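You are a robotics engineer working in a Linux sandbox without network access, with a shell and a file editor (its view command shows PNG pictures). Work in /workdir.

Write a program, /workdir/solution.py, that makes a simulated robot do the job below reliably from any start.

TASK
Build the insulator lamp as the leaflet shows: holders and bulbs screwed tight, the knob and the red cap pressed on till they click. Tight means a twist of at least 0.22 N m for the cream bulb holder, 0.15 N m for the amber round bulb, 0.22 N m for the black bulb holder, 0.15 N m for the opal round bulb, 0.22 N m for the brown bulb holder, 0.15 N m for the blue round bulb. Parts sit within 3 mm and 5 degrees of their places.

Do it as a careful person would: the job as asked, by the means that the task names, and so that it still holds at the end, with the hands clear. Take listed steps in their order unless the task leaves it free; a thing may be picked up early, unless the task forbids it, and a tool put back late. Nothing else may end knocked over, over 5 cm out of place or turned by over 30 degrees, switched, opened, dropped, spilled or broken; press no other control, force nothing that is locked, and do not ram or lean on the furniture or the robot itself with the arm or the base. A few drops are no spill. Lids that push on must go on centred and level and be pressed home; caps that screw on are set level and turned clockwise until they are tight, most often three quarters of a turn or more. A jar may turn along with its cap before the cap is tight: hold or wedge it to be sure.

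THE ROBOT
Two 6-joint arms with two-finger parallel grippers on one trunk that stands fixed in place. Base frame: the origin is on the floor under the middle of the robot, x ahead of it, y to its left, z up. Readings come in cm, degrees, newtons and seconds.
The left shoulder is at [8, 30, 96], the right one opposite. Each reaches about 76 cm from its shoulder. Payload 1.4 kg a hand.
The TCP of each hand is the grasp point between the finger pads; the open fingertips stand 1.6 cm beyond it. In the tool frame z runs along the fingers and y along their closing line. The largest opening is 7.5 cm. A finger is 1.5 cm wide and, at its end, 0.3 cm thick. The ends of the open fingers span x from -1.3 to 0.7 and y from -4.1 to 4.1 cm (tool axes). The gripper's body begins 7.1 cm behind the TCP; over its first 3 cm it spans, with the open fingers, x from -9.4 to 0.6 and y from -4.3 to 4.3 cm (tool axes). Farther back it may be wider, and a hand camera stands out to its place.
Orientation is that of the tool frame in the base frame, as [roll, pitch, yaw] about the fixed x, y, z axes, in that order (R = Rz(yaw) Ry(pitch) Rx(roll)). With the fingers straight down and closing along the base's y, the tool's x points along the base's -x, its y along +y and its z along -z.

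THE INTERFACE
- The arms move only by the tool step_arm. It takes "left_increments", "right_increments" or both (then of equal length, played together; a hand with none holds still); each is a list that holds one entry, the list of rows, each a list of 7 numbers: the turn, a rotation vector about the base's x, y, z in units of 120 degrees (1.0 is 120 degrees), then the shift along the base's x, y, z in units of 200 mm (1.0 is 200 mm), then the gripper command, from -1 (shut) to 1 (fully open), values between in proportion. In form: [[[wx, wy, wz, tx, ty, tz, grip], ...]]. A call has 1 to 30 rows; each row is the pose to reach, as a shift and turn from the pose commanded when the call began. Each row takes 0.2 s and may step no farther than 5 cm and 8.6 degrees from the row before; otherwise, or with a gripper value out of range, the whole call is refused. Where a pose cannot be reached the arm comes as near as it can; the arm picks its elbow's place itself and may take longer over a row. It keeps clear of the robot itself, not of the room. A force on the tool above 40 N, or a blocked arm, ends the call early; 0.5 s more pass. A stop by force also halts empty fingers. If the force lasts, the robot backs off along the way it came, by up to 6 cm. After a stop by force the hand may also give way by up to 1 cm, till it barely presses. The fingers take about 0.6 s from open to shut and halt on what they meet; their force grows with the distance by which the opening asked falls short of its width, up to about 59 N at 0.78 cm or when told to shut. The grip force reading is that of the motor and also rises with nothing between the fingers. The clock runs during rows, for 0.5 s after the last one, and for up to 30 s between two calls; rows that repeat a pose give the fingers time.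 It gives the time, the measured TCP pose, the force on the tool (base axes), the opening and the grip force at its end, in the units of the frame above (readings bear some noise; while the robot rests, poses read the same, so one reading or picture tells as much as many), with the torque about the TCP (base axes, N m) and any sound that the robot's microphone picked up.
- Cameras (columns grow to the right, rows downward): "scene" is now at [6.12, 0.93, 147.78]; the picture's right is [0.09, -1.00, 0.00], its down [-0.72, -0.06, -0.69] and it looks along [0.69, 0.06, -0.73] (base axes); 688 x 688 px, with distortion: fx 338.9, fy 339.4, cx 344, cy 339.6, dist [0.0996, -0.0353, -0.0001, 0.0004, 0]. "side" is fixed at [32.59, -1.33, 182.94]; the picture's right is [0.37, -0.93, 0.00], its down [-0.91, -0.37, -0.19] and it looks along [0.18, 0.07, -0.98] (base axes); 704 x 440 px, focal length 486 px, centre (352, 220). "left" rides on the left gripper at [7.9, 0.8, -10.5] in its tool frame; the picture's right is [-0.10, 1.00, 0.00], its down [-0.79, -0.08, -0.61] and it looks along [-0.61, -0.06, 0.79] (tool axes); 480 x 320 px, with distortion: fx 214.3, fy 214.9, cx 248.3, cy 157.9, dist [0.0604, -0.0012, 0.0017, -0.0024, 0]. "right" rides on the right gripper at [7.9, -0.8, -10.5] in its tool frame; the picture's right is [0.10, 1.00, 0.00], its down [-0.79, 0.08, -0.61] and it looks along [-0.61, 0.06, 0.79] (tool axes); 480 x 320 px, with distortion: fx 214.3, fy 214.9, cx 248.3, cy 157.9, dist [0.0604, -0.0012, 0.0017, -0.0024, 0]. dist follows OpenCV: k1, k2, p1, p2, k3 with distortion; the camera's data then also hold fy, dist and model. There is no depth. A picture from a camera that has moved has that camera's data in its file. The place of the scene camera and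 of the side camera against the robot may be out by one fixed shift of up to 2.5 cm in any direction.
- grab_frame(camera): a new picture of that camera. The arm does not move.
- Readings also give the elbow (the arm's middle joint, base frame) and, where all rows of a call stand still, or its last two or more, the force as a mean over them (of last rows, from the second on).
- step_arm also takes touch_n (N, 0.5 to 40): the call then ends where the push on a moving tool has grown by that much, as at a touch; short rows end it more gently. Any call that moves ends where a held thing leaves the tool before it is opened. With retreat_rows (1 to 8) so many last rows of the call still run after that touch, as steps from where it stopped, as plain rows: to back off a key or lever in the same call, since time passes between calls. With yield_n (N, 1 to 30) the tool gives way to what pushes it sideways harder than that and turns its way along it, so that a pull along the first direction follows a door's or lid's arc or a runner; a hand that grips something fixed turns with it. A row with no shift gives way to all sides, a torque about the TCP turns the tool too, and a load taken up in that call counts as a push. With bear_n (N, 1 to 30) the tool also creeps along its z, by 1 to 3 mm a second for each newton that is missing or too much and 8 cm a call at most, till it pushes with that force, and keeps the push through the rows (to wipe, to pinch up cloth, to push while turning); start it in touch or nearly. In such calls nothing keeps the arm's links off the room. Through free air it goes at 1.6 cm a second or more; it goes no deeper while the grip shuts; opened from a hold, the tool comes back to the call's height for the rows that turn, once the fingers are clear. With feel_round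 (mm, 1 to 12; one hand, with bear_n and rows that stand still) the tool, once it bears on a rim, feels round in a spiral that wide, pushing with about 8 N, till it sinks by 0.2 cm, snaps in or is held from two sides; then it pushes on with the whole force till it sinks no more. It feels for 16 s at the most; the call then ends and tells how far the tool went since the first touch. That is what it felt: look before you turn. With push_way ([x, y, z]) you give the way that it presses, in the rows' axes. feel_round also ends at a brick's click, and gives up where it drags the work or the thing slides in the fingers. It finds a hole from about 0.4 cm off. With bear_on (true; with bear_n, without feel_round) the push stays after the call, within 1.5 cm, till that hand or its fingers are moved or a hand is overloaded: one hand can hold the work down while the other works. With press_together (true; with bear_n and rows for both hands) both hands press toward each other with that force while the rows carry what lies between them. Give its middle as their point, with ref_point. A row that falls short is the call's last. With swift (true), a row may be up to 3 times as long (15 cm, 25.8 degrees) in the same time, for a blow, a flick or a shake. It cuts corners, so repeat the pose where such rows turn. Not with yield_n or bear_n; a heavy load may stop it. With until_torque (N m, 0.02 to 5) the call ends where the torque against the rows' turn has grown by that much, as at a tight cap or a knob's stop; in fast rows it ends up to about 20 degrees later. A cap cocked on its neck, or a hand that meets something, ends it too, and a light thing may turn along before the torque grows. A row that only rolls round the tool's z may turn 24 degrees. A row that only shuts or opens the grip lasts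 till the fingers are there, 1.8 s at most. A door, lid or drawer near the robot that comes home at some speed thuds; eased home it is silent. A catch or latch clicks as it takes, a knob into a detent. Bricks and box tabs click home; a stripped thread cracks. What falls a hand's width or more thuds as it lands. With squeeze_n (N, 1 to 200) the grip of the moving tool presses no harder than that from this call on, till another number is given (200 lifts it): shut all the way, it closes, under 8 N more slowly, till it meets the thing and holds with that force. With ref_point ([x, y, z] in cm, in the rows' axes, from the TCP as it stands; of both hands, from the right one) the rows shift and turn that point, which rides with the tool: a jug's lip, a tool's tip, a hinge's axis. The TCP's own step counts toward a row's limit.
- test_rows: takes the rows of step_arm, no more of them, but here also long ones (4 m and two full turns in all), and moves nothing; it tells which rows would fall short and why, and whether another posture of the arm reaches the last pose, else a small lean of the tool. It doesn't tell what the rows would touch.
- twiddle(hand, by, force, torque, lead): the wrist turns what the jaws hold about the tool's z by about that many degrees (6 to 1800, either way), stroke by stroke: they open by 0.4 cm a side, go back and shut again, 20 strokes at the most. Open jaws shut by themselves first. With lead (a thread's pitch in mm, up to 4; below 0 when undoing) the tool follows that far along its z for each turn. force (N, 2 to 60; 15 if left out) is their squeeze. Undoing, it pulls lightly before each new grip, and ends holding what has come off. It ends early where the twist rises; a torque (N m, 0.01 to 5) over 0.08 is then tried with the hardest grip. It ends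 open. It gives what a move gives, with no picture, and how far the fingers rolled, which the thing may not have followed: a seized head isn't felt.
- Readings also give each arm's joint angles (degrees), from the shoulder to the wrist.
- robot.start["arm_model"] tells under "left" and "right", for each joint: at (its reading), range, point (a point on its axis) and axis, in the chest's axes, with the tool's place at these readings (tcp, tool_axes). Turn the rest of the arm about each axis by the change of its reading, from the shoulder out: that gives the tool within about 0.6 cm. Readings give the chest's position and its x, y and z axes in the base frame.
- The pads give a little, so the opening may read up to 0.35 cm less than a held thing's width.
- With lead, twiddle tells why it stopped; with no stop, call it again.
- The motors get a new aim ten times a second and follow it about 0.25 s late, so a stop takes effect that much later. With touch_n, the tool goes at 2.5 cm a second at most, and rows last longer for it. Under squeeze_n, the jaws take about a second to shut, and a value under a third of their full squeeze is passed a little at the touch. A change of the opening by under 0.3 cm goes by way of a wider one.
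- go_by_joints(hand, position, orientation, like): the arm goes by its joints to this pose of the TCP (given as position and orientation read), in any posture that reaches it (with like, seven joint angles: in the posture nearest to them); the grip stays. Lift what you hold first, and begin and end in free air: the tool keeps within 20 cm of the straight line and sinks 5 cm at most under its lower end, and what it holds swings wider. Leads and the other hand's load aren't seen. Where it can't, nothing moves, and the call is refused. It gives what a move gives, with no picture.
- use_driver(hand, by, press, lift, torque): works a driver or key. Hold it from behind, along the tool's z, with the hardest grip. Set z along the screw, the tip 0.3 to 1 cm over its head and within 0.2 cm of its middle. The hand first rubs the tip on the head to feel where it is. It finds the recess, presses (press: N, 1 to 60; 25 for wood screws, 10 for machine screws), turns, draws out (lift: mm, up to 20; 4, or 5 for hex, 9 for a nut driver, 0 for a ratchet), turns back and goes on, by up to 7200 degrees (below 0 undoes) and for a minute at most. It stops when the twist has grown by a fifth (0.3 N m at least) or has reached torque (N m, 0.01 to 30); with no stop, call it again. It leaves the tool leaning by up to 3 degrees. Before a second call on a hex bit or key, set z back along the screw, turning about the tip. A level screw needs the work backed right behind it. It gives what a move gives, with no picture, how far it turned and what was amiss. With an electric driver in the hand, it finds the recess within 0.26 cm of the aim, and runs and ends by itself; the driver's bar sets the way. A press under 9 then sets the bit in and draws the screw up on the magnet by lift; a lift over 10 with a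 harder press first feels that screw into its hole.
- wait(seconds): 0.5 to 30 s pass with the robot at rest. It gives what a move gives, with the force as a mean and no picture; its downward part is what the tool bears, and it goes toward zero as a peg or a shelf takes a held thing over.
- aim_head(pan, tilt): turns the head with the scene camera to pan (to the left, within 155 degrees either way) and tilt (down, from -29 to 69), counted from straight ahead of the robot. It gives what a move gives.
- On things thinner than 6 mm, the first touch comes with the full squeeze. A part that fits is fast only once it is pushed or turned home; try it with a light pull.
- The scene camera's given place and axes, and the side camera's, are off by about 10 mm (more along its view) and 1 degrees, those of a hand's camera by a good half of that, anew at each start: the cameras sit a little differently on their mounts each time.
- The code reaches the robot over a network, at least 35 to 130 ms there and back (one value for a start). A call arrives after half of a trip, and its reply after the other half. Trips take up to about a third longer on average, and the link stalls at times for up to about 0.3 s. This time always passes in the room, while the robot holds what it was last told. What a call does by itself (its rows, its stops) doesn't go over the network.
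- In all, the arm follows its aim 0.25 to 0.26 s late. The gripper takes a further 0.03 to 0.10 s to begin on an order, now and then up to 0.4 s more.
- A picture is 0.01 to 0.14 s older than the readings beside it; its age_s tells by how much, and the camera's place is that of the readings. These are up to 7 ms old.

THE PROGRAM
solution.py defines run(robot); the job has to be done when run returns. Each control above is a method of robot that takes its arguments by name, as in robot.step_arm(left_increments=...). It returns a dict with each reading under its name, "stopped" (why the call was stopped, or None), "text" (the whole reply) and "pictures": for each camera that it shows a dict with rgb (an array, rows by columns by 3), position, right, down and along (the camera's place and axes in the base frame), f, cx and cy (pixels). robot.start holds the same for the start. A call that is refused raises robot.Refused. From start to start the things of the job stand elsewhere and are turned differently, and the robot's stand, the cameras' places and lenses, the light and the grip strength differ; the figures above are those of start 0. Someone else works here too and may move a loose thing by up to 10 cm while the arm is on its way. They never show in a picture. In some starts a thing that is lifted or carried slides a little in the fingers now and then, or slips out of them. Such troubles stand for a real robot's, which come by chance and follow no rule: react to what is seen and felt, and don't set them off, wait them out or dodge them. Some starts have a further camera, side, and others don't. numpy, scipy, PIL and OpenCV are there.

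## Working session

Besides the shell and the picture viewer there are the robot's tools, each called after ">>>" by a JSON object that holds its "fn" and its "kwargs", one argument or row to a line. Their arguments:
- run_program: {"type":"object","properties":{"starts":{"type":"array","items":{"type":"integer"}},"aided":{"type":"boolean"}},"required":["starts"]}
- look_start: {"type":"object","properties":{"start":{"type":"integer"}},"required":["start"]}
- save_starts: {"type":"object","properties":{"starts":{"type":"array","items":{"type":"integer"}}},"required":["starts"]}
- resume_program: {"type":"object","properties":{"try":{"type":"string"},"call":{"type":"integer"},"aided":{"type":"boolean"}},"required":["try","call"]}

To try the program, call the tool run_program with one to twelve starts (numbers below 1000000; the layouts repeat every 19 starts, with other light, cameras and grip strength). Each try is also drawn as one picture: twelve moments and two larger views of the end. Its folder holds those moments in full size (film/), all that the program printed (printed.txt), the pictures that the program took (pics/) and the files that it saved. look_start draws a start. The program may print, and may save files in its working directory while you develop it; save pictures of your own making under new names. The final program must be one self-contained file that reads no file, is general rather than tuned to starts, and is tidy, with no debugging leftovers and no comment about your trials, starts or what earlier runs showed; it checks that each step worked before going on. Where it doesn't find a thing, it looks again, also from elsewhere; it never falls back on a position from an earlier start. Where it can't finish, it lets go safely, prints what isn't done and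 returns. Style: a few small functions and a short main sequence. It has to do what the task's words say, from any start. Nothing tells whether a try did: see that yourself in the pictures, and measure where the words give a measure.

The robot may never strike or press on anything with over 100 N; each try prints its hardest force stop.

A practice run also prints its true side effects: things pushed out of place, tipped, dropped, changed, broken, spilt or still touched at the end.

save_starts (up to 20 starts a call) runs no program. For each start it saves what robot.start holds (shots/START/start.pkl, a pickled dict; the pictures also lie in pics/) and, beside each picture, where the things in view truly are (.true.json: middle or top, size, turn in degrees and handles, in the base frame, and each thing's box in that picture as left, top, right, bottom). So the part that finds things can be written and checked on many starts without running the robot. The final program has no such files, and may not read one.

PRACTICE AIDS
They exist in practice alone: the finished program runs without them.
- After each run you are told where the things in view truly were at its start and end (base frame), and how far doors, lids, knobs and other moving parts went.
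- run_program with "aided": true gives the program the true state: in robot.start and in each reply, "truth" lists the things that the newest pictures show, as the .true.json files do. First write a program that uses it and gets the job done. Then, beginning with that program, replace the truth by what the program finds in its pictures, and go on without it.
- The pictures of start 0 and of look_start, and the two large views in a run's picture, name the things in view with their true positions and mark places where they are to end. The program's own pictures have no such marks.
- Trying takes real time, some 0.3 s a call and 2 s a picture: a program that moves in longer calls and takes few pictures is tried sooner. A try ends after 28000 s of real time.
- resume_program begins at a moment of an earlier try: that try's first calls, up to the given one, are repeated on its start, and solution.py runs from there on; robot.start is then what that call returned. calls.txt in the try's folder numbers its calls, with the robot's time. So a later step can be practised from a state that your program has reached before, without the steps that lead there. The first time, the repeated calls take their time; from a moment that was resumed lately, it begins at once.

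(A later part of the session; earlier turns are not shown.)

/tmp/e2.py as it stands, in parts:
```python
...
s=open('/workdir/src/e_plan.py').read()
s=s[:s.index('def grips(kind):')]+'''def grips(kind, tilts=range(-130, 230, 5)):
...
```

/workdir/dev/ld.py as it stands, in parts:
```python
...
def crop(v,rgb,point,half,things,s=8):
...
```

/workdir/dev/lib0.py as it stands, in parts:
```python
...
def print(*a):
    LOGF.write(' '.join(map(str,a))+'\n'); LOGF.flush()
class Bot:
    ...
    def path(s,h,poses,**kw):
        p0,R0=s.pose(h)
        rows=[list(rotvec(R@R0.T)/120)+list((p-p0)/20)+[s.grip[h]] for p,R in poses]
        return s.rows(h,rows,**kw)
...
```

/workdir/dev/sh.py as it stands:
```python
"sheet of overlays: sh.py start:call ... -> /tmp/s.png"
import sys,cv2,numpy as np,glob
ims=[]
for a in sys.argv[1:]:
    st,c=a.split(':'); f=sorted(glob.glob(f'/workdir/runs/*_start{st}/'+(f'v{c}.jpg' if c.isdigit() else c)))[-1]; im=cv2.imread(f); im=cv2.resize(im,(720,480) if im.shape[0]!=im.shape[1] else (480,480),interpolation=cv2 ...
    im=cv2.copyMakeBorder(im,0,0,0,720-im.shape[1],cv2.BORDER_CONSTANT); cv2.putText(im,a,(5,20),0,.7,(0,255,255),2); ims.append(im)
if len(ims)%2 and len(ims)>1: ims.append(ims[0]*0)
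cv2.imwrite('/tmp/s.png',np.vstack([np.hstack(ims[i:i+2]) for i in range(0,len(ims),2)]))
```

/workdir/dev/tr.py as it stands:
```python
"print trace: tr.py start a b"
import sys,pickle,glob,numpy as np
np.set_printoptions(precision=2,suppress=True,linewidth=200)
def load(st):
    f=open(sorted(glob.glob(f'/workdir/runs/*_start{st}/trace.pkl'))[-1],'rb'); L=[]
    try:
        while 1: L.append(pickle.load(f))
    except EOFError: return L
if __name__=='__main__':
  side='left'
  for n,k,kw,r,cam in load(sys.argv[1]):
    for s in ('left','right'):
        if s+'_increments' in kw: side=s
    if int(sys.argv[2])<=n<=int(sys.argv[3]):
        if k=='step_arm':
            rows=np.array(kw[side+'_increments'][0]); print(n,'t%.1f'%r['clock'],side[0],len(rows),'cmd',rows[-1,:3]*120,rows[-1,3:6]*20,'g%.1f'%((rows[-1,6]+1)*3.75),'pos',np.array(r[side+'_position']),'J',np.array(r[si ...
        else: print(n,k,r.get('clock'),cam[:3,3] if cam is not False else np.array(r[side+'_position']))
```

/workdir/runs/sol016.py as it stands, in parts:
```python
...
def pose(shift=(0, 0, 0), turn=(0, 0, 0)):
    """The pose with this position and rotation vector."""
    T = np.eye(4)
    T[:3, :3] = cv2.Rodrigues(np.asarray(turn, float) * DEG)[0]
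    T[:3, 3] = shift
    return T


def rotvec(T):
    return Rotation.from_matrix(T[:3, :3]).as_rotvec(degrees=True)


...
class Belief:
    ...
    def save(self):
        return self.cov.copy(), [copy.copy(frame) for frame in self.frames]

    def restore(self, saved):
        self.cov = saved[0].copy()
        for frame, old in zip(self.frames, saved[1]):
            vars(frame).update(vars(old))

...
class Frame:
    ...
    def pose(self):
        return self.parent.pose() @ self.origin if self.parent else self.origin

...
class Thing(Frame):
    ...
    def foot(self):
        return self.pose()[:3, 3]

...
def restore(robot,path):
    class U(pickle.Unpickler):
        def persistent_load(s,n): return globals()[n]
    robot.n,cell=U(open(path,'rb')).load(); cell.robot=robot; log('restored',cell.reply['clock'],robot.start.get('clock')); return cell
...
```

```bash
cd /workdir && python dev/sh.py 40:601 51:441 39:end.jpg 39:377; grep -n -A12 -e SHIFT runs/016_start51/dbg.txt | cut -c1-200; grep -n -A12 -e SHIFT runs/016_start50/dbg.txt | cut -c1-200
```

```text
142:SHIFT [-1.09  4.06  0.  ] left cost 0.19 tilt 35 yaw -25 4.433867331559201 [57.96  5.12 74.  ]
143-  moving [-0.03  0.02 -0.28]
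144-  moving [-0.1   0.02 -0.38]
145-  moving [-0.08  0.02 -0.28]
146-TROUBLE the base is not where it was 
147-  endangered black holder [72.74 -0.72 74.  ] inf
148-  aside? black holder inf 10
149-  shift? [-1.09  4.06  0.  ] 3.582033708368138
150:SHIFT [-1.09  4.06  0.  ] left cost 0.19 tilt 35 yaw -25 4.433867331559201 [57.97  5.13 74.  ]
151-  unclear 0.14 #165 6
152-   carry [ 0.01 -0.03  0.02] [-0.07  0.25 -0.01] [ 0.74  1.6  -0.39 -0.51  0.28 -0.73] #175 t324 F[ 0.2  1.  -2.3] T[-0.21 -0.03 -0.06] w0.93 g52.3
153-   carry [ 0.01 -0.01  0.05] [-0.07  0.25 -0.01] [ 0.82  1.36 -0.39 -0.52  0.29  0.01] #176 t325 F[ 2.6 -1.1 -4.1] T[-0.08  0.13 -0.04] w0.93 g51.9
154-   carry [-0.04  0.26  0.08] [-1.04 -1.71 -1.96] [ 1.93  3.07  1.57 -1.05  2.06  0.76] #177 t327 F[ 8.1 -6.8 -7.6] T[ 0.25  0.18 -0.02] w0.93 g52.2
155-   carry [-1.78  2.26  0.11] [-0.42  0.3  -3.85] [ 2.51  2.73  5.42 -0.36  3.84  1.44] #178 t329 F[  4.4 -10.3  -8.6] T[ 0.73 -0.16 -0.03] w0.93 g52.3
156-   carry [-2.09  3.19  0.12] [-0.47  1.82 -2.03] [3.07 0.87 7.38 0.66 4.69 1.28] #179 t330 F[  0.8 -10.5  -7.7] T[ 0.69 -0.64 -0.24] w0.96 g52.2
157-   relaxed [-2.24  2.87  0.2 ] #180 t333 F[ 5.1 -2.  -3.2] T[ 0.32  0.02 -0.03] w0.93 g51.9
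158-   base now [55.73  7.92 74.  ] [ 0.    0.   -1.17] err[-0.07  0.22 -4.97] tilt 0 z 74.0 base err[-0.07  0.22]
159-PICK brown insulator left [42.7  27.91 74.  ] cost 0.01 tilt 30 yaw -5
160-  look #185 q 0.65 m 0.63 s 0.90 [42.69 27.87 74.  ] err[-0.01  0.27 -0.  ] tilt 0 z 74.0 base err[-0.03  0.22] bc75 rc84 bb60 bc64 bk92 bc62 n12
161-  at [ 0.01 -0.08 -0.02] 0.76 #189 t345 F[0.5 0.6 1.5] T[ 0.02  0.03 -0.02] w5.64 g0.0
162-  held #192 q 0.76/0.76 moved [-0.03 -0.01  0.02] [-0.17  0.69] axis [ 1.69 -0.02] err[0.04 0.22 0.03] tilt 1 z 79.2 base err[-0.    0.22] rc84 bb63 bc62 bk92 bc64 n10
39:SHIFT [-2.97  2.97  0.  ] left cost 0.10 tilt 35 yaw -26 4.433867331559201 [53.53  4.99 74.  ]
40-   carry [ 0.02 -0.01  0.07] [0.   0.01 0.  ] [-1.38 -0.47 -0.54  0.49  0.11  1.3 ] #40 t91 F[ 2.5 -1.6 -2.8] T[-0.07  0.08 -0.06] w0.93 g44.5
41-   carry [ 0.02 -0.03  0.08] [0.   0.01 0.  ] [-1.38 -0.46 -0.54  0.47  0.14  2.01] #41 t92 F[ 3.3  0.  -6.2] T[-0.07  0.03 -0.06] w0.93 g44.8
42-   carry [-0.73  0.74  0.08] [-0.46 -1.06 -0.75] [-0.87  0.68  0.26 -0.34  0.9   2.73] #42 t94 F[ 7.5 -4.  -9.6] T[-0.03  0.11 -0.03] w0.93 g43.9
43-   carry [-3.7   2.91  0.08] [ 0.39  1.57 -0.22] [-1.28 -0.89  0.46  0.4   0.94  3.39] #43 t96 F[  5.9  -5.4 -11.9] T[0.31 0.01 0.05] w0.93 g44.7
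44-   carry [-3.67  2.92  0.08] [ 0.36  1.48 -0.31] [-1.65 -2.37  0.75  1.1   0.97  3.27] #44 t97 F[  4.4  -5.  -10.8] T[ 0.27 -0.26  0.08] w0.93 g44.5
45-   relaxed [-3.85  2.63  0.03] #45 t99 F[0.2 1.4 1.6] T[-0.17  0.06 -0.11] w0.93 g44.5
46-TROUBLE the base is not where it was 
47-PICK red cap left [34.71 -4.2  74.  ] cost 0.91 tilt 10 yaw -50
48-  look #54 q 0.96 m 0.74 s 1.00 [34.66 -4.17 74.  ]  bb48 n9
49-  at [0.06 0.05 0.09] 0.91 #60 t135 F[-0.4  0.6  0.2] T[-0.03 -0.02  0.  ] w3.02 g0.0
50-  held #63 q 0.94/0.94 moved [ 0.02 -0.   -0.02] [-0.02 -0.24] axis [ 0.05 -0.01]  bb48 n8
51-FIT Step(name='red cap', peg='switch', seat=0.05) cost 3.77 tilt 10 yaw 30
```

View /tmp/s.png

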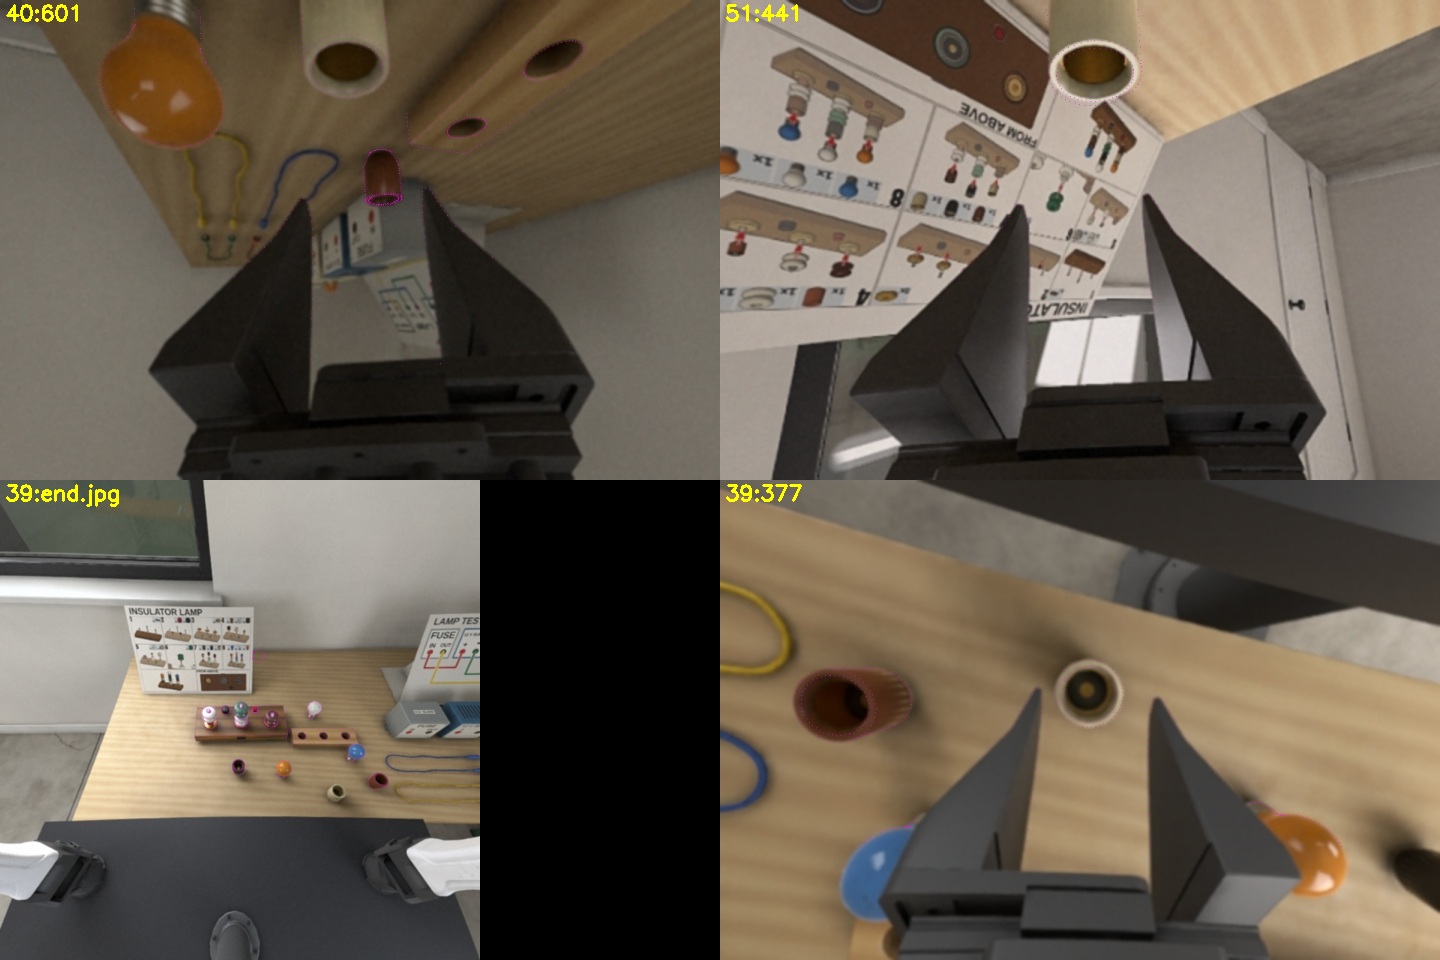

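```bash
cd /workdir && for s in 40 41 45 46 49 50 57; do echo "#### $s"; grep -B3 -A2 'slipped' runs/016_start$s/dbg.txt | grep -v -e '^--' -e CHECK -e moving | sed -e 's/base err.*//' -e 's/  */ /g' | cut -c1-150 | awk '/DEV DROP/{skip=1} {print}' ; done | head -120
```

```text
#### 40
 look #58 q 0.96 m 0.91 s 1.00 [36.5 35.45 74. ] rc80 bb53 n12
 at [ 0.02 -0.01 0.07] 0.95 #62 t135 F[ 0. -0.2 0.8] T[-0.01 -0.01 0.01] w3.87 g0.1
DEV DROP black knob
TROUBLE the black knob slipped out of the fingers 
 found black knob [36.17 35.4 74. ] [0. 0. 1.] 
PICK black knob left [36.17 35.4 74. ] cost 0.95 tilt 30 yaw 5
 look #97 q 0.62 m 0.58 s 1.00 [61.15 33.17 74. ] err[-0.15 0.47 0. ] tilt 0 z 74.0 
 at [0.07 0.04 0.11] 0.72 #105 t213 F[ 0.4 0.6 -0.6] T[-0.01 0.04 0.02] w5.68 g0.1
DEV DROP brass cup
TROUBLE the brass cup slipped out of the fingers 
 found brass cup [60.87 33.03 74. ] [0. 0. 1.] err[-0.13 0.33 0. ] tilt 0 z 74.0 
PICK brass cup left [60.87 33.03 74. ] cost 1.24 tilt 25 yaw 0
 held #448 q 0.37/0.37 moved [-0. 0. 0.] [0. 0.] axis [1.71 0.46] err[-0.38 0.35 -0.04] tilt 2 z 79.0 
FIT Step(name='white insulator', peg='long rod', seat=1.2) cost 0.10 tilt 35 yaw -24
 #449 > stopped in row 10 (left hand): the held thing left the tool; the commanded pose is now the measured one
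TROUBLE the white insulator slipped out of the fingers 
 found white insulator [34.13 40.8 74. ] [0. 0. 1.] err[-0.47 0.4 -0. ] tilt 180 z 74.0 
PICK white insulator left [52.94 46.92 74. ] cost 0.01 tilt 35 yaw 20
 look #481 q 0.83 m 0.74 s 1.00 [40.7 26.73 74. ] err[-0.4 0.23 -0.02] tilt 0 z 74.0 
 at [-0.01 -0.06 0.06] 0.74 #485 t888 F[-0.9 0.3 0.1] T[-0.03 0.03 0.01] w3.34 g0.0
DEV DROP copper sleeve
TROUBLE the copper sleeve slipped out of the fingers 
 found copper sleeve [39.85 26.71 74. ] [0. 0. 1.] err[-0.35 0.31 -0.02] tilt 0 z 74.0 
PICK copper sleeve left [39.85 26.71 74. ] cost 0.11 tilt 35 yaw -10
#### 41
 held #156 q 0.75/0.75 moved [-0.03 -0.01 -0.04] [ 0.07 -1.53] axis [-0.35 1.6 ] err[-0.01 0.09 -0. ] tilt 0 z 79.9 
FIT Step(name='brass cup', peg='third rod', seat=0) cost 2.60 tilt 33 yaw -35
 #157 > heard: thud / stopped in row 9 (left hand): the held thing left the tool; the commanded pose is now the measured one
TROUBLE the brass cup slipped out of the fingers 
 found brass cup [39.81 37.15 74. ] [0. 0. 1.] err[-0.19 0.35 0. ] tilt 0 z 74.0 
PICK brass cup left [39.81 37.15 74. ] cost 1.85 tilt 35 yaw 60
 look #274 q 0.64 m 0.51 s 1.00 [59.29 11.04 74. ] err[ 0.09 0.14 -0.02] tilt 0 z 74.0 
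 at [-0.05 -0.05 0.08] 0.57 #280 t514 F[-1.5 0.5 0. ] T[ 0.01 0. -0.03] w3.74 g0.0
DEV DROP steel collar
TROUBLE the steel collar slipped out of the fingers 
 found steel collar [59.26 11.1 74. ] [0. 0. 1.] err[ 0.06 0.2 -0.02] tilt 0 z 74.0 
PICK steel collar left [59.26 11.1 74. ] cost 2.14 tilt 30 yaw -75
 held #329 q 0.22/0.39 moved [0. 0. 0.] [0. 0.] axis [ 1.25 -0.06] err[ 3.78 -2.56 4.49] tilt 89 z 73.2 
FIT Step(name='white insulator', peg='third rod', seat=4.0) cost 0.02 tilt 30 yaw -35
 #330 > stopped in row 1 (left hand): the held thing left the tool; the commanded pose is now the measured one
TROUBLE the white insulator slipped out of the fingers 
 found white insulator [53.49 31.37 76.2 ] [-0.67 0.74 0. ] err[-0.01 0.2 0.1 ] tilt 90 z 73.1 
PICK white insulator left [53.49 31.37 76.2 ] cost 0.36 tilt 50 yaw -48
 look #514 q 0.61 m 0.59 s 1.00 [ 40.6 -21.91 74. ] err[ 0.1 -0.01 0. ] tilt 0 z 74.0 
 at [ 0.01 0.12 -0.02] 0.75 #519 t931 F[-0.9 1.3 -0.4] T[-0.03 0. -0.01] w4.94 g0.0
DEV DROP black holder
TROUBLE the black holder slipped out of the fingers 
 found black holder [ 40.32 -21.66 74. ] [0. 0. 1.] err[ 0.22 -0.06 0. ] tilt 0 z 74.0 
PICK black holder left [ 40.32 -21.66 74. ] cost 0.20 tilt 35 yaw -60
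 look #1015 q 0.83 m 0.70 s 1.00 [32.68 -2.76 74. ] err[ 0.08 0.04 -0. ] tilt 0 z 74.0 
 at [-0.03 0.05 0.07] 0.85 #1021 t1771 F[ 0.1 0.5 -0.2] T[ 0.01 -0.04 -0.03] w5.72 g0.1
DEV DROP blue bulb
TROUBLE the blue bulb slipped out of the fingers 
 find rack 0.7758748179355215 [ 48.49 -19.18]
 found blue bulb [32.6 -2.87 74. ] [0. 0. 1.] err[ 0.1 0.03 -0. ] tilt 0 z 74.0 
#### 45
 look #310 q 0.50 m 0.37 s 0.84 [47.69 30.44 74. ] err[ 0.19 0.24 -0. ] tilt 0 z 74.0 
 at [ 0.04 -0. -0.04] 0.61 #316 t546 F[-0.3 0.2 0.3] T[ 0. -0.01 -0.01] w5.58 g0.0
 #318 > stopped in row 5 (left hand): the held thing left the tool; the commanded pose is now the measured one
TROUBLE the white insulator slipped out of the fingers 
 found white insulator [47.15 30.53 74. ] [0. 0. 1.] err[ 0.45 0.33 -0. ] tilt 0 z 74.0 
PICK white insulator left [47.15 30.53 74. ] cost 0.04 tilt 50 yaw 5
#### 46
PICK steel collar left [36.34 18.55 74. ] cost 1.29 tilt 30 yaw -20
 look #304 q 0.68 m 0.53 s 1.00 [36.37 18.54 74. ] err[-0.03 -0.06 -0.02] tilt 0 z 74.0 
 at [-0.01 0.08 -0.03] 0.62 #309 t484 F[0. 0.4 0.5] T[-0.06 -0.03 -0.05] w3.78 g0.0
TROUBLE the steel collar slipped out of the fingers 
 found steel collar [37.35 21.2 74. ] [0. 0. 1.] err[-0.05 0. -0.02] tilt 0 z 74.0 
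PICK steel collar left [37.35 21.2 74. ] cost 1.29 tilt 30 yaw -15
 look #317 q 0.60 m 0.40 s 1.00 [37.44 21.12 74. ] err[ 0.04 -0.08 -0.02] tilt 0 z 74.0 
 at [-0. 0.03 0.13] 0.70 #322 t514 F[ 0. -0.1 -0.1] T[ 0.04 0. -0.02] w3.81 g0.2
TROUBLE the steel collar slipped out of the fingers 
 found steel collar [37.02 24.57 74. ] [0. 0. 1.] err[-0.08 -0.03 -0.02] tilt 0 z 74.0 
PICK steel collar left [37.02 24.57 74. ] cost 1.31 tilt 30 yaw -10
#### 49
 held #334 q 0.69/0.69 moved [-0.11 -0.01 -0.04] [-0.14 1.47] axis [ 2.89 -0.28] err[ 0.27 0.3 -0.02] tilt 2 z 78.4 
FIT Step(name='green insulator', peg='long rod', seat=6.2) cost 0.02 tilt 37 yaw -25
 #335 > stopped in row 7 (left hand): the held thing left the tool; the commanded pose is now the measured one
TROUBLE the green insulator slipped out of the fingers 
 found green insulator [66.06 27.4 76.2 ] [ 0.99 -0.16 0. ] err[0.13 0.41 0.1 ] tilt 90 z 73.3 
PICK green insulator left [66.06 27.4 76.2 ] cost 0.11 tilt 35 yaw -9
#### 50
 look #265 q 0.89 m 0.83 s 1.00 [34.25 2.39 74. ] err[-0.05 0.49 -0.02] tilt 0 z 74.0 
 at [ 0.05 -0. 0.06] 0.92 #272 t482 F[-0.1 0.4 0. ] T[-0.02 0.02 0. ] w3.36 g0.1
 #274 > stopped in row 4 (right hand): the held thing left the tool; the commanded pose is now the measured one
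TROUBLE the copper sleeve slipped out of the fingers 
 found copper sleeve [34.75 1.53 74. ] [0. 0. 1.] err[-0.05 0.43 -0.02] tilt 0 z 74.0 
PICK copper sleeve right [34.75 1.53 74. ] cost 0.28 tilt 30 yaw 45
 look #348 q 0.72 m 0.60 s 1.00 [62.47 43. 74. ] err[ 0.27 0.6 -0. ] tilt 0 z 74.0 
 at [0.07 0.05 0.08] 0.60 #355 t627 F[ 0.1 -0.4 -0.2] T[ 0.02 0. -0.01] w5.63 g0.2
 #357 > stopped in row 4 (left hand): the held thing left the tool; the commanded pose is now the measured one
TROUBLE the white insulator slipped out of the fingers 
 found white insulator [63.16 44.47 76.2 ] [0.5 0.86 0. ] err[0.47 0.72 0.1 ] tilt 90 z 73.1 
PICK white insulator left [63.16 44.47 76.2 ] cost 0.36 tilt 50 yaw 60
#### 57
 held #119 q 0.08/0.35 moved [0. 0. 0.] [ 0. -0.] axis [ 0.54 -0.01] err[ 0.88 -0.23 5.48] tilt 0 z 74.0 
TROUBLE the brass cup does not show in the fingers 
 #120 > stopped in row 1 (left hand): the held thing left the tool; the commanded pose is now the measured one
TROUBLE the brass cup slipped out of the fingers 
 found brass cup [69.89 43.77 74. ] [0. 0. 1.] err[ 0.79 -0.03 0. ] tilt 0 z 74.0 
 endangered blue bulb [ 75.86 -10.59 74. ] 7.777319500784549
 look #307 q 0.78 m 0.69 s 0.82 [43.7 -0.81 74. ] err[ 0.6 -0.21 -0.02] tilt 0 z 74.0 
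 at [ 0.07 -0.09 0.05] 0.82 #313 t537 F[ 0.3 -0.3 -0.5] T[0. 0.02 0.01] w3.29 g0.0
 #315 > stopped in row 4 (right hand): the held thing left the tool; the commanded pose is now the measured one
TROUBLE the copper sleeve slipped out of the fingers 
 found copper sleeve [43.45 -1.05 74. ] [0. 0. 1.] err[ 0.55 -0.25 -0.02] tilt 0 z 74.0 
 endangered blue bulb [ 75.98 -10.68 74. ] 7.468696060677601
```

```bash
cd /workdir && sed -n 44,58p runs/016_start50/dbg.txt | cut -c1-170; grep -n -e 'base is not' -B2 -A3 runs/016_start50/dbg.txt | tail -7 | cut -c1-200; python dev/tr.py 50 36 53 | cut -c1-170; python dev/tr.py 46 309 312| cut -c1-170; python - <<'E'
import sys; sys.path.insert(0,'/workdir/dev'); from tr import *
for l in load(46):
    if 309<=l[0]<=312 or 322<=l[0]<=325: print(l[0],l[3].get('left_width'),l[3].get('left_gripper_force'),l[3].get('heard'))
from PIL import Image
im=Image.open('/workdir/runs/016_start50/film.png'); print(im.size); w,h=im.size; im.crop((0,int(h*.55),w,h)).save('/tmp/s.png')
E
```

```text
   carry [-3.67  2.92  0.08] [ 0.36  1.48 -0.31] [-1.65 -2.37  0.75  1.1   0.97  3.27] #44 t97 F[  4.4  -5.  -10.8] T[ 0.27 -0.26  0.08] w0.93 g44.5
   relaxed [-3.85  2.63  0.03] #45 t99 F[0.2 1.4 1.6] T[-0.17  0.06 -0.11] w0.93 g44.5
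TROUBLE the base is not where it was 
PICK red cap left [34.71 -4.2  74.  ] cost 0.91 tilt 10 yaw -50
  look #54 q 0.96 m 0.74 s 1.00 [34.66 -4.17 74.  ]  bb48 n9
  at [0.06 0.05 0.09] 0.91 #60 t135 F[-0.4  0.6  0.2] T[-0.03 -0.02  0.  ] w3.02 g0.0
  held #63 q 0.94/0.94 moved [ 0.02 -0.   -0.02] [-0.02 -0.24] axis [ 0.05 -0.01]  bb48 n8
FIT Step(name='red cap', peg='switch', seat=0.05) cost 3.77 tilt 10 yaw 30
  held #65 q 0.83/0.83 moved [ 0.01 -0.    0.  ] [-0.02 -0.19] axis [-1.32  0.55]  bb37 n8
TROUBLE the base is not where it was 
SET DOWN red cap [34. 30. 74.] [0. 0. 1.] cost 1.03 0 False tilt 9 yaw -0
  held #68 q 0.94/0.94 moved [ 0.01 -0.   -0.01] [-0.   -0.09] axis [-0.03 -0.31]  bb35 n8
  held #70 q 0.94/0.94 moved [ 0.01 -0.   -0.  ] [-0.02 -0.19] axis [-0.64  0.13]  bb41 n8
  down [33.99 29.95 73.86] [-0.  0.  1.] [-0.   -0.09 -0.1   0.03 -0.02  0.03] #72 t155 F[ 0.6 -0.5  0.1] T[0.01 0.   0.01] w1.68 g46.1
  look #76 q 0.96 m 0.92 s 1.00 [33.91 30.01 74.  ]  bb39 n9
--
51-FIT Step(name='red cap', peg='switch', seat=0.05) cost 3.77 tilt 10 yaw 30
52-  held #65 q 0.83/0.83 moved [ 0.01 -0.    0.  ] [-0.02 -0.19] axis [-1.32  0.55]  bb37 n8
53:TROUBLE the base is not where it was 
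54-SET DOWN red cap [34. 30. 74.] [0. 0. 1.] cost 1.03 0 False tilt 9 yaw -0
55-  held #68 q 0.94/0.94 moved [ 0.01 -0.   -0.01] [-0.   -0.09] axis [-0.03 -0.31]  bb35 n8
56-  held #70 q 0.94/0.94 moved [ 0.01 -0.   -0.  ] [-0.02 -0.19] axis [-0.64  0.13]  bb41 n8
36 grab_frame None [44.54 11.46 86.84]
37 t86.6 l 2 cmd [-0.07 -0.05 -0.25] [-0.23 -0.05  0.1 ] g4.5 pos [55.07  5.74 81.52] J [26.8 51.4  0.  70.7 28.  91.8  0.6] F [-0.1 -0.5 -0.5]
38 t87.7 l 2 cmd [-0.15 -0.21 -0.19] [-0.03 -0.07  0.24] g4.5 pos [54.98  5.7  81.4 ] J [26.8 51.3  0.  71.1 27.6 91.4  0.4] F [-0.2  0.5  0.7]
39 t89.4 l 1 cmd [0. 0. 0.] [0. 0. 0.] g0.0 pos [54.86  5.66 81.33] J [26.9 51.3  0.  71.2 27.7 91.2  0.2] F [-3.7  1.6  0.5]
40 t90.6 l 3 cmd [0.   0.01 0.  ] [ 0.   -0.    0.79] g0.0 pos [54.88  5.65 81.4 ] J [26.8 51.2  0.  71.3 27.7 91.2  0.2] F [ 2.5 -1.6 -2.8]
41 t91.9 l 3 cmd [0. 0. 0.] [-0.02  0.01  0.72] g0.0 pos [54.88  5.63 81.41] J [26.9 51.3  0.  71.1 27.8 91.2  0.2] F [ 3.3  0.  -6.2]
42 t93.7 l 6 cmd [-0.04  0.07  0.  ] [-1.54  1.51  0.69] g0.0 pos [54.15  6.38 81.38] J [26.4 48.   0.  77.8 23.2 90.5 -0.9] F [ 7.5 -4.  -9.6]
43 t96.0 l 8 cmd [0.46 1.13 0.75] [-2.31  2.23  0.71] g0.0 pos [51.1   8.57 81.43] J [25.5 42.1  0.  87.2 22.5 90.  -1. ] F [  5.9  -5.4 -11.9]
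44 t97.3 l 3 cmd [-0.41 -1.57  0.19] [ 0.74  0.04 -0.13] g0.0 pos [51.13  8.58 81.42] J [25.5 42.1  0.  87.3 22.3 90.  -1. ] F [  4.4  -5.  -10.8]
45 t98.8 l 4 cmd [ 1.65  2.37 -0.75] [-1.1  -0.97 -3.27] g0.0 pos [50.95  8.31 81.38] J [26.  42.1  0.  87.5 22.2 90.4 -0.9] F [0.2 1.4 1.6]
46 t99.9 l 1 cmd [ 0.  0. -0.] [0. 0. 0.] g4.5 pos [50.78  8.4  81.34] J [26.  42.1  0.  87.4 22.7 90.6 -0.8] F [-0.5  0.2 -0.2]
47 t101.8 l 6 cmd [-0.01 -0.01  0.  ] [ 0.08 -0.04  8.97] g4.5 pos [50.8   8.44 89.62] J [26.  37.   0.  76.  40.1 90.6 -0.9] F [0.  0.1 0.4]
48 grab_frame None [40.57 14.27 95.49]
49 t103.4 l 1 cmd [ 0.  0. -0.] [0. 0. 0.] g5.5 pos [50.85  8.42 89.87] J [26.  36.6  0.  76.2 39.9 90.6 -0.8] F [ 1.   1.  -0.1]
50 t104.7 l 3 cmd [0. 0. 0.] [ 0.03 -0.02  3.25] g5.5 pos [50.92  8.43 92.69] J [26.  36.1  0.  70.5 46.2 90.7 -0.8] F [0.6 0.4 0.9]
51 t110.0 l 23 cmd [-12.06  34.3   91.89] [-34.87  41.18   7.41] g5.5 pos [ 16.24  49.79 100.72] J [-62.4   3.5   0.   95.9  85.6  91.8   5.5] F [0.  0.  0.1]
52 grab_frame None [  4.73  -0.01 146.1 ]
53 t127.7 l 25 cmd [   0.53  -11.87 -118.09] [ 19.33 -52.73 -18.77] g3.0 pos [35.29 -2.95 82.36] J [48.9 49.3  0.  69.4 56.3 91.2 -1.2] F [-0.4 -0.6 -0.8]
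309 t483.9 l 2 cmd [-0.15 -0.16 -2.24] [-0.11 -0.16 -0.03] g3.8 pos [36.1  18.41 76.11] J [ 20.1  20.    0.  143.8 -14.9  87.3  -3.2] F [0.  0.4 0.5]
310 t484.9 l 1 cmd [-0. -0.  0.] [0. 0. 0.] g0.0 pos [36.09 18.42 76.09] J [ 20.   20.    0.  143.9 -15.1  87.2  -3.2] F [0.2 1.2 0.8]
311 t486.6 l 5 cmd [-0.   -0.01 -0.  ] [ 0.03 -0.01  6.03] g0.0 pos [36.01 18.52 81.77] J [ 19.9   7.6   0.  139.9   1.9  87.1  -3.3] F [-1.   0.6 -0.6]
312 t487.6 l 1 cmd [-0. -0.  0.] [0. 0. 0.] g1.0 pos [36.01 18.51 81.77] J [ 20.    7.6   0.  139.9   1.9  87.2  -3.3] F [ 0.6  0.1 -0.5]
309 3.78 0.0 None
310 2.46 52.6 None
311 0.0 40.6 None
312 1.0 0.0 None
322 None None None
323 2.43 52.7 None
324 0.0 40.7 None
325 1.0 0.2 None
(1280, 1000)
```

View /tmp/s.png

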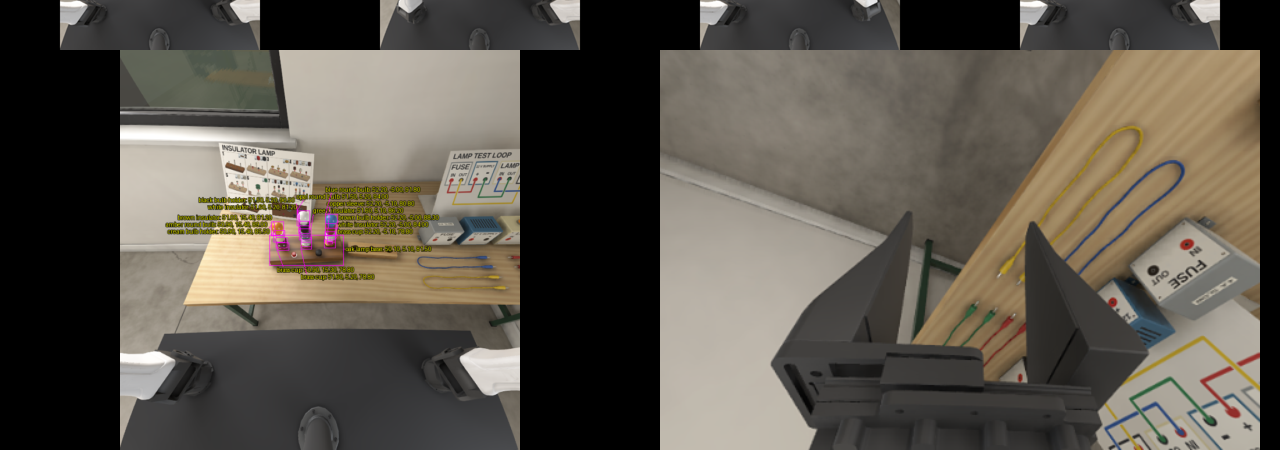

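```bash
cd /workdir && cat > /tmp/q.py <<'E'
import sys,glob; sys.path.insert(0,'/workdir/dev'); import rp, numpy as np
G=rp.load('/workdir/runs/sol016.py')
class R: n=0; start={}; truth=None
for f in sorted(glob.glob('/workdir/runs/016_start50/ck_*'),key=lambda f:int(f.split('_')[-1][:-4])):
    c=G.restore(R(),f); print(f.split('/')[-1],c.base.foot()[:2].round(2),round(G.rotvec(c.base.pose())[2],1),end=' | ')
E
python /tmp/q.py; echo; sed -n 58,68p runs/016_start50/dbg.txt | cut -c1-200; python dev/sh.py 50:54 50:65
```

```text
ck_0_30.pkl [53.53  4.99] -1.1 | ck_1_102.pkl [49.72  7.64] 3.0 | ck_2_126.pkl [49.61  7.76] 3.8 | ck_3_152.pkl [49.72  7.78] 3.9 | ck_4_179.pkl [49.63  7.77] 3.9 | ck_5_206.pkl [49.68  7.77] 3.7 | ck_6_232.pkl [49.69  7.76] 3.6 | ck_7_262.pkl [49.68  7.75] 3.6 | ck_8_302.pkl [49.67  7.73] 3.8 | ck_9_344.pkl [49.63  7.81] 3.6 | ck_10_411.pkl [49.46  7.78] 3.7 | ck_11_437.pkl [49.64  7.83] 3.7 | ck_12_563.pkl [49.67  7.77] 3.9 | ck_13_698.pkl [49.7   7.68] 3.9 | ck_14_872.pkl [50.34  5.38] 3.0 | ck_15_981.pkl [50.12  5.42] 2.9 | ck_16_1121.pkl [50.09  5.5 ] 2.9 | ck_end_1235.pkl [50.31  5.33] 2.8 | 
  look #76 q 0.96 m 0.92 s 1.00 [33.91 30.01 74.  ]  bb39 n9
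PICK red cap left [33.91 30.01 74.  ] cost 0.80 tilt 5 yaw -0
  look #80 q 0.86 m 0.56 s 1.00 [33.87 30.01 74.  ]  bb34 n9
  at [0.09 0.01 0.03] 0.86 #84 t184 F[ 0.8 -0.3  0.2] T[-0.04  0.    0.03] w2.99 g0.1
  held #87 q 0.92/0.92 moved [ 0.03 -0.   -0.02] [-0.   -0.62] axis [-0.45  0.07]  bb52 n8
FIT Step(name='red cap', peg='switch', seat=0.05) cost 3.70 tilt 4 yaw 31
  held #89 q 0.94/0.94 moved [ 0.02 -0.   -0.02] [-0.01 -0.44] axis [-0.52 -0.19]  bb72 n8
  held #91 q 0.94/0.94 moved [ 0.02 -0.   -0.02] [-0.01 -0.31] axis [-0.7  -0.27]  bb73 n8
  lined up [ 0.01  0.04 -0.09] #92 t195 F[1.  0.1 0.2] T[ 0.02 -0.02  0.02] w1.68 g46.8
   probe -0.15 0
    sink [-0.09  0.02  0.2 ] out 0.06 r 0.2 [-0.1 -0.6  2.7] [-0.02  0.03]
```

View /tmp/s.png

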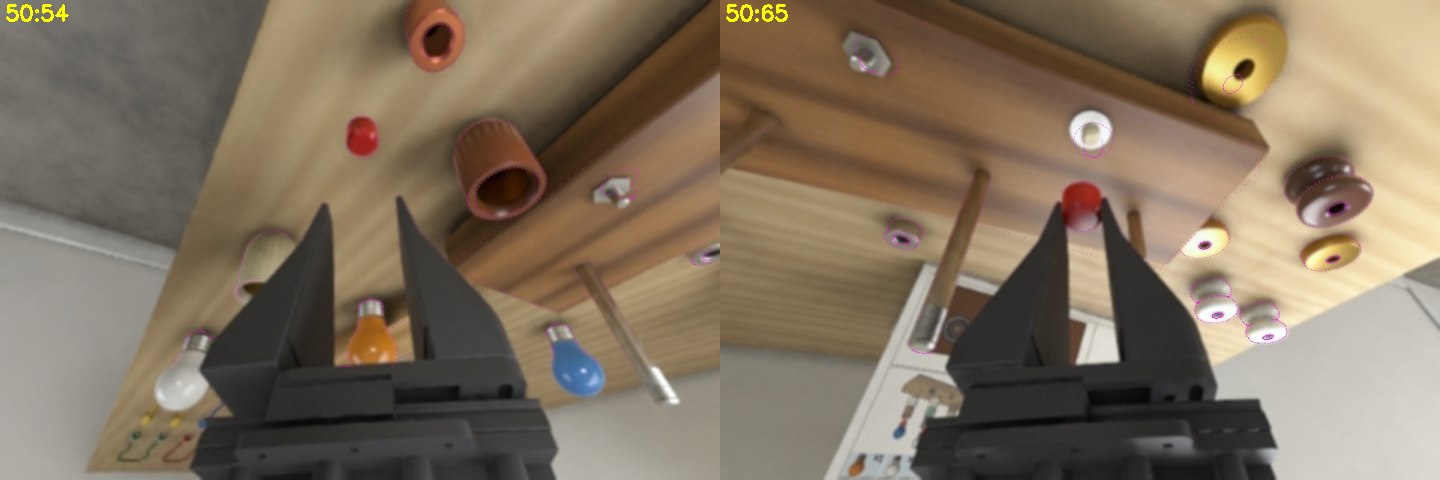

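```bash
cd /workdir && grep -n -B14 -A14 'did not stay' runs/016_start40/dbg.txt | sed -e 's/base err.*\]//' -e 's/  */ /g' | cut -c1-150; grep -B6 'row 1 steps' runs/016_start46/dbg.txt | cut -c1-200; grep -B3 'base is not' runs/016_start44/dbg.txt runs/016_start46/dbg.txt -h | cut -c1-200; grep CHECK runs/016_start40/dbg.txt | awk '{printf "%s:%d ",$2,$6}'
```

```text
275- sink [-0.16 -0.07 0.59] out -0.01 r 0.0 [-1.3 -0.4 0.4] [-0.13 -0.15]
276- sink [-0.17 -0.04 0.64] out 0.01 r 0.0 [-0.5 0.3 -0.7] [-0.21 -0.21]
277- sink [-0.28 -0.08 -0.05] out -0.11 r 0.1 [-0.2 -0.8 0.2] [-0.29 -0.12]
278- SLID
279- held #319 q 0.00/0.67 moved [-0.28 0.06 -0.02] [ 1.51 19.11] axis [15.56 9.68] err[-0.45 -0.06 0.08] tilt 1 z 78.2 bb62 bc51 rc69 bk67 n6
280- held #322 q 0.53/0.61 moved [ 0.06 -0.02 0.45] [-0.49 -3.56] axis [12.38 8.1 ] err[-0.28 -0.08 0.45] tilt 1 z 90.8 bc63 bb75 n4
281-FIT Step(name='brass cup', peg='long rod', seat=0) cost inf tilt 66 yaw -4
282-SET DOWN brass cup [36. 12. 74.] [0. 0. 1.] cost 2.05 15 False tilt 51 yaw 55
283- SLID
284- held #324 q 0.36/0.74 moved [-0.28 -0.18 -0.44] [ -1.19 -14.41] axis [-1.25 0.83] err[-0.54 -0.64 0.15] tilt 2 z 80.9 rc82 bk82 bb69 bc79 n10
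285- held #326 q 0.63/0.63 moved [-0.06 -0.01 0.01] [0.14 0.02] axis [ 8.43 12. ] err[-0.53 -0.66 0.34] tilt 13 z 76.8 rc72 bk86 bb71 bc78 n8
286- down [36.24 12.54 74.79] [0.14 0.19 0.97] [-0.43 0.28 0. -0.13 -0.23 -0.31] #330 t631 F[0.1 0. 0.7] T[-0.03 -0.04 0.01] w4.34 g53.0
287- moving [0.07 0.09 0.08]
288- look #335 q 0.32 m 0.30 s 1.00 [36.33 12.63 74. ] err[-0.57 -0.67 0. ] tilt 0 z 74.0 rc76 bk75 bb76 bc88 n10
289:TROUBLE the brass cup did not stay where it was put 
290-PICK brass cup right [36.56 13.1 74. ] cost 1.38 tilt 50 yaw 55
291- look #342 q 0.63 m 0.57 s 1.00 [36.63 13.31 74. ] err[-0.27 0.01 0. ] tilt 0 z 74.0 rc75 bk78 bb70 bc83 n11
292- at [-0.05 -0.06 -0. ] 0.55 #347 t667 F[-1.1 -1. -0.4] T[-0.01 0.02 -0.01] w5.74 g0.0
293- held #350 q 0.60/0.65 moved [-0.08 0. -0.04] [0.29 1.34] axis [1.54 1.77] err[-0.27 0.06 0.13] tilt 1 z 78.9 rc55 bk72 bb69 bc64 n10
294-FIT Step(name='brass cup', peg='long rod', seat=0) cost 1.44 tilt 51 yaw 36
295- held #352 q 0.57/0.65 moved [-0.03 -0.01 0.02] [-0.02 -0.56] axis [-1. -1.3] err[-0.12 0.03 0.1 ] tilt 2 z 92.4 bc91 bb80 n3
296- held #354 q 0.59/0.66 moved [-0.02 0. 0.01] [ 0.09 -0.23] axis [ 0.11 -0.21] err[-0.22 -0.01 0.06] tilt 0 z 89.6 bc67 bb75 n4
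297- lined up [ 0.05 -0.01 -0.04] #356 t679 F[-2. -0.9 -0.9] T[ 0.01 -0.02 -0.01] w4.34 g53.3
298- probe -0.15 0
299- sink [-0.15 -0.03 9.22] out 0.01 r 0.2 [-0.5 -0.5 -0.4] [0.31 0.19]
300- sink [-0.05 0.03 7. ] out 0.11 r 0.0 [1.6 1.6 0.3] [-0.29 -0.14]
301- sink [-0.03 -0. 4.58] out 0.00 r 0.0 [-1.4 -0.7 0.6] [-0.05 0.06]
302- sink [-0.07 0.12 2.21] out 0.05 r 0.0 [-0.6 0.6 0.7] [-0.05 -0.09]
303- sink [-0.05 0.11 -0.03] out 0.01 r 0.0 [-2.1 -1.7 -0.1] [0.1 0.04]
  moving [ 0.13 -0.08  0.01]
  unclear 0.47 #943 3
  moving [ 0.13 -0.07  0.01]
  at [-0.18  0.23 -0.89] 0.19 #948 t1510 F[ 2.7 -2.6 -1.5] T[-0.02 -0.04 -0.01] w5.64 g0.1
TROUBLE the hand does not get to the amber bulb 
   #951 > left hand out of reach, approached as far as the arm can: row 1 (row 1: the arm is stretched; short by 0.8 cm and 2.0 degrees)
TROUBLE row 1 steps farther than a row can; nothing moved 
  moving [-0.27  0.01 -0.67]
  moving [-0.16  0.04 -0.55]
  held #125 q 0.69/0.69 moved [ 0.03  0.01 -0.01] [ 0.13 -0.25] axis [0.06 0.11] err[ 1.03 -0.31  0.34] tilt 1 z 89.4 base err[ 0.16 -0.09] bb29 n2
TROUBLE the base is not where it was 
--
FIT Step(name='white insulator', peg='third rod', seat=4.0) cost 0.03 tilt 40 yaw -25
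   #371 > left hand out of reach, approached as far as the arm can: row 5 (row 5: the arm can't take that pose from this posture; short by 1.1 cm and 1.0 degrees)
  held #372 q 0.61/0.63 moved [-0.02  0.01  0.01] [0.19 0.21] axis [6.72 1.6 ] err[ 0.05 -0.14  0.06] tilt 7 z 88.8 base err[ 0.03 -0.17]  n0
TROUBLE the base is not where it was 
0:72 1:118 2:192 3:270 4:727 5:774 6:808 7:876 8:942 9:982 10:1015 11:1051 end:1319 
```

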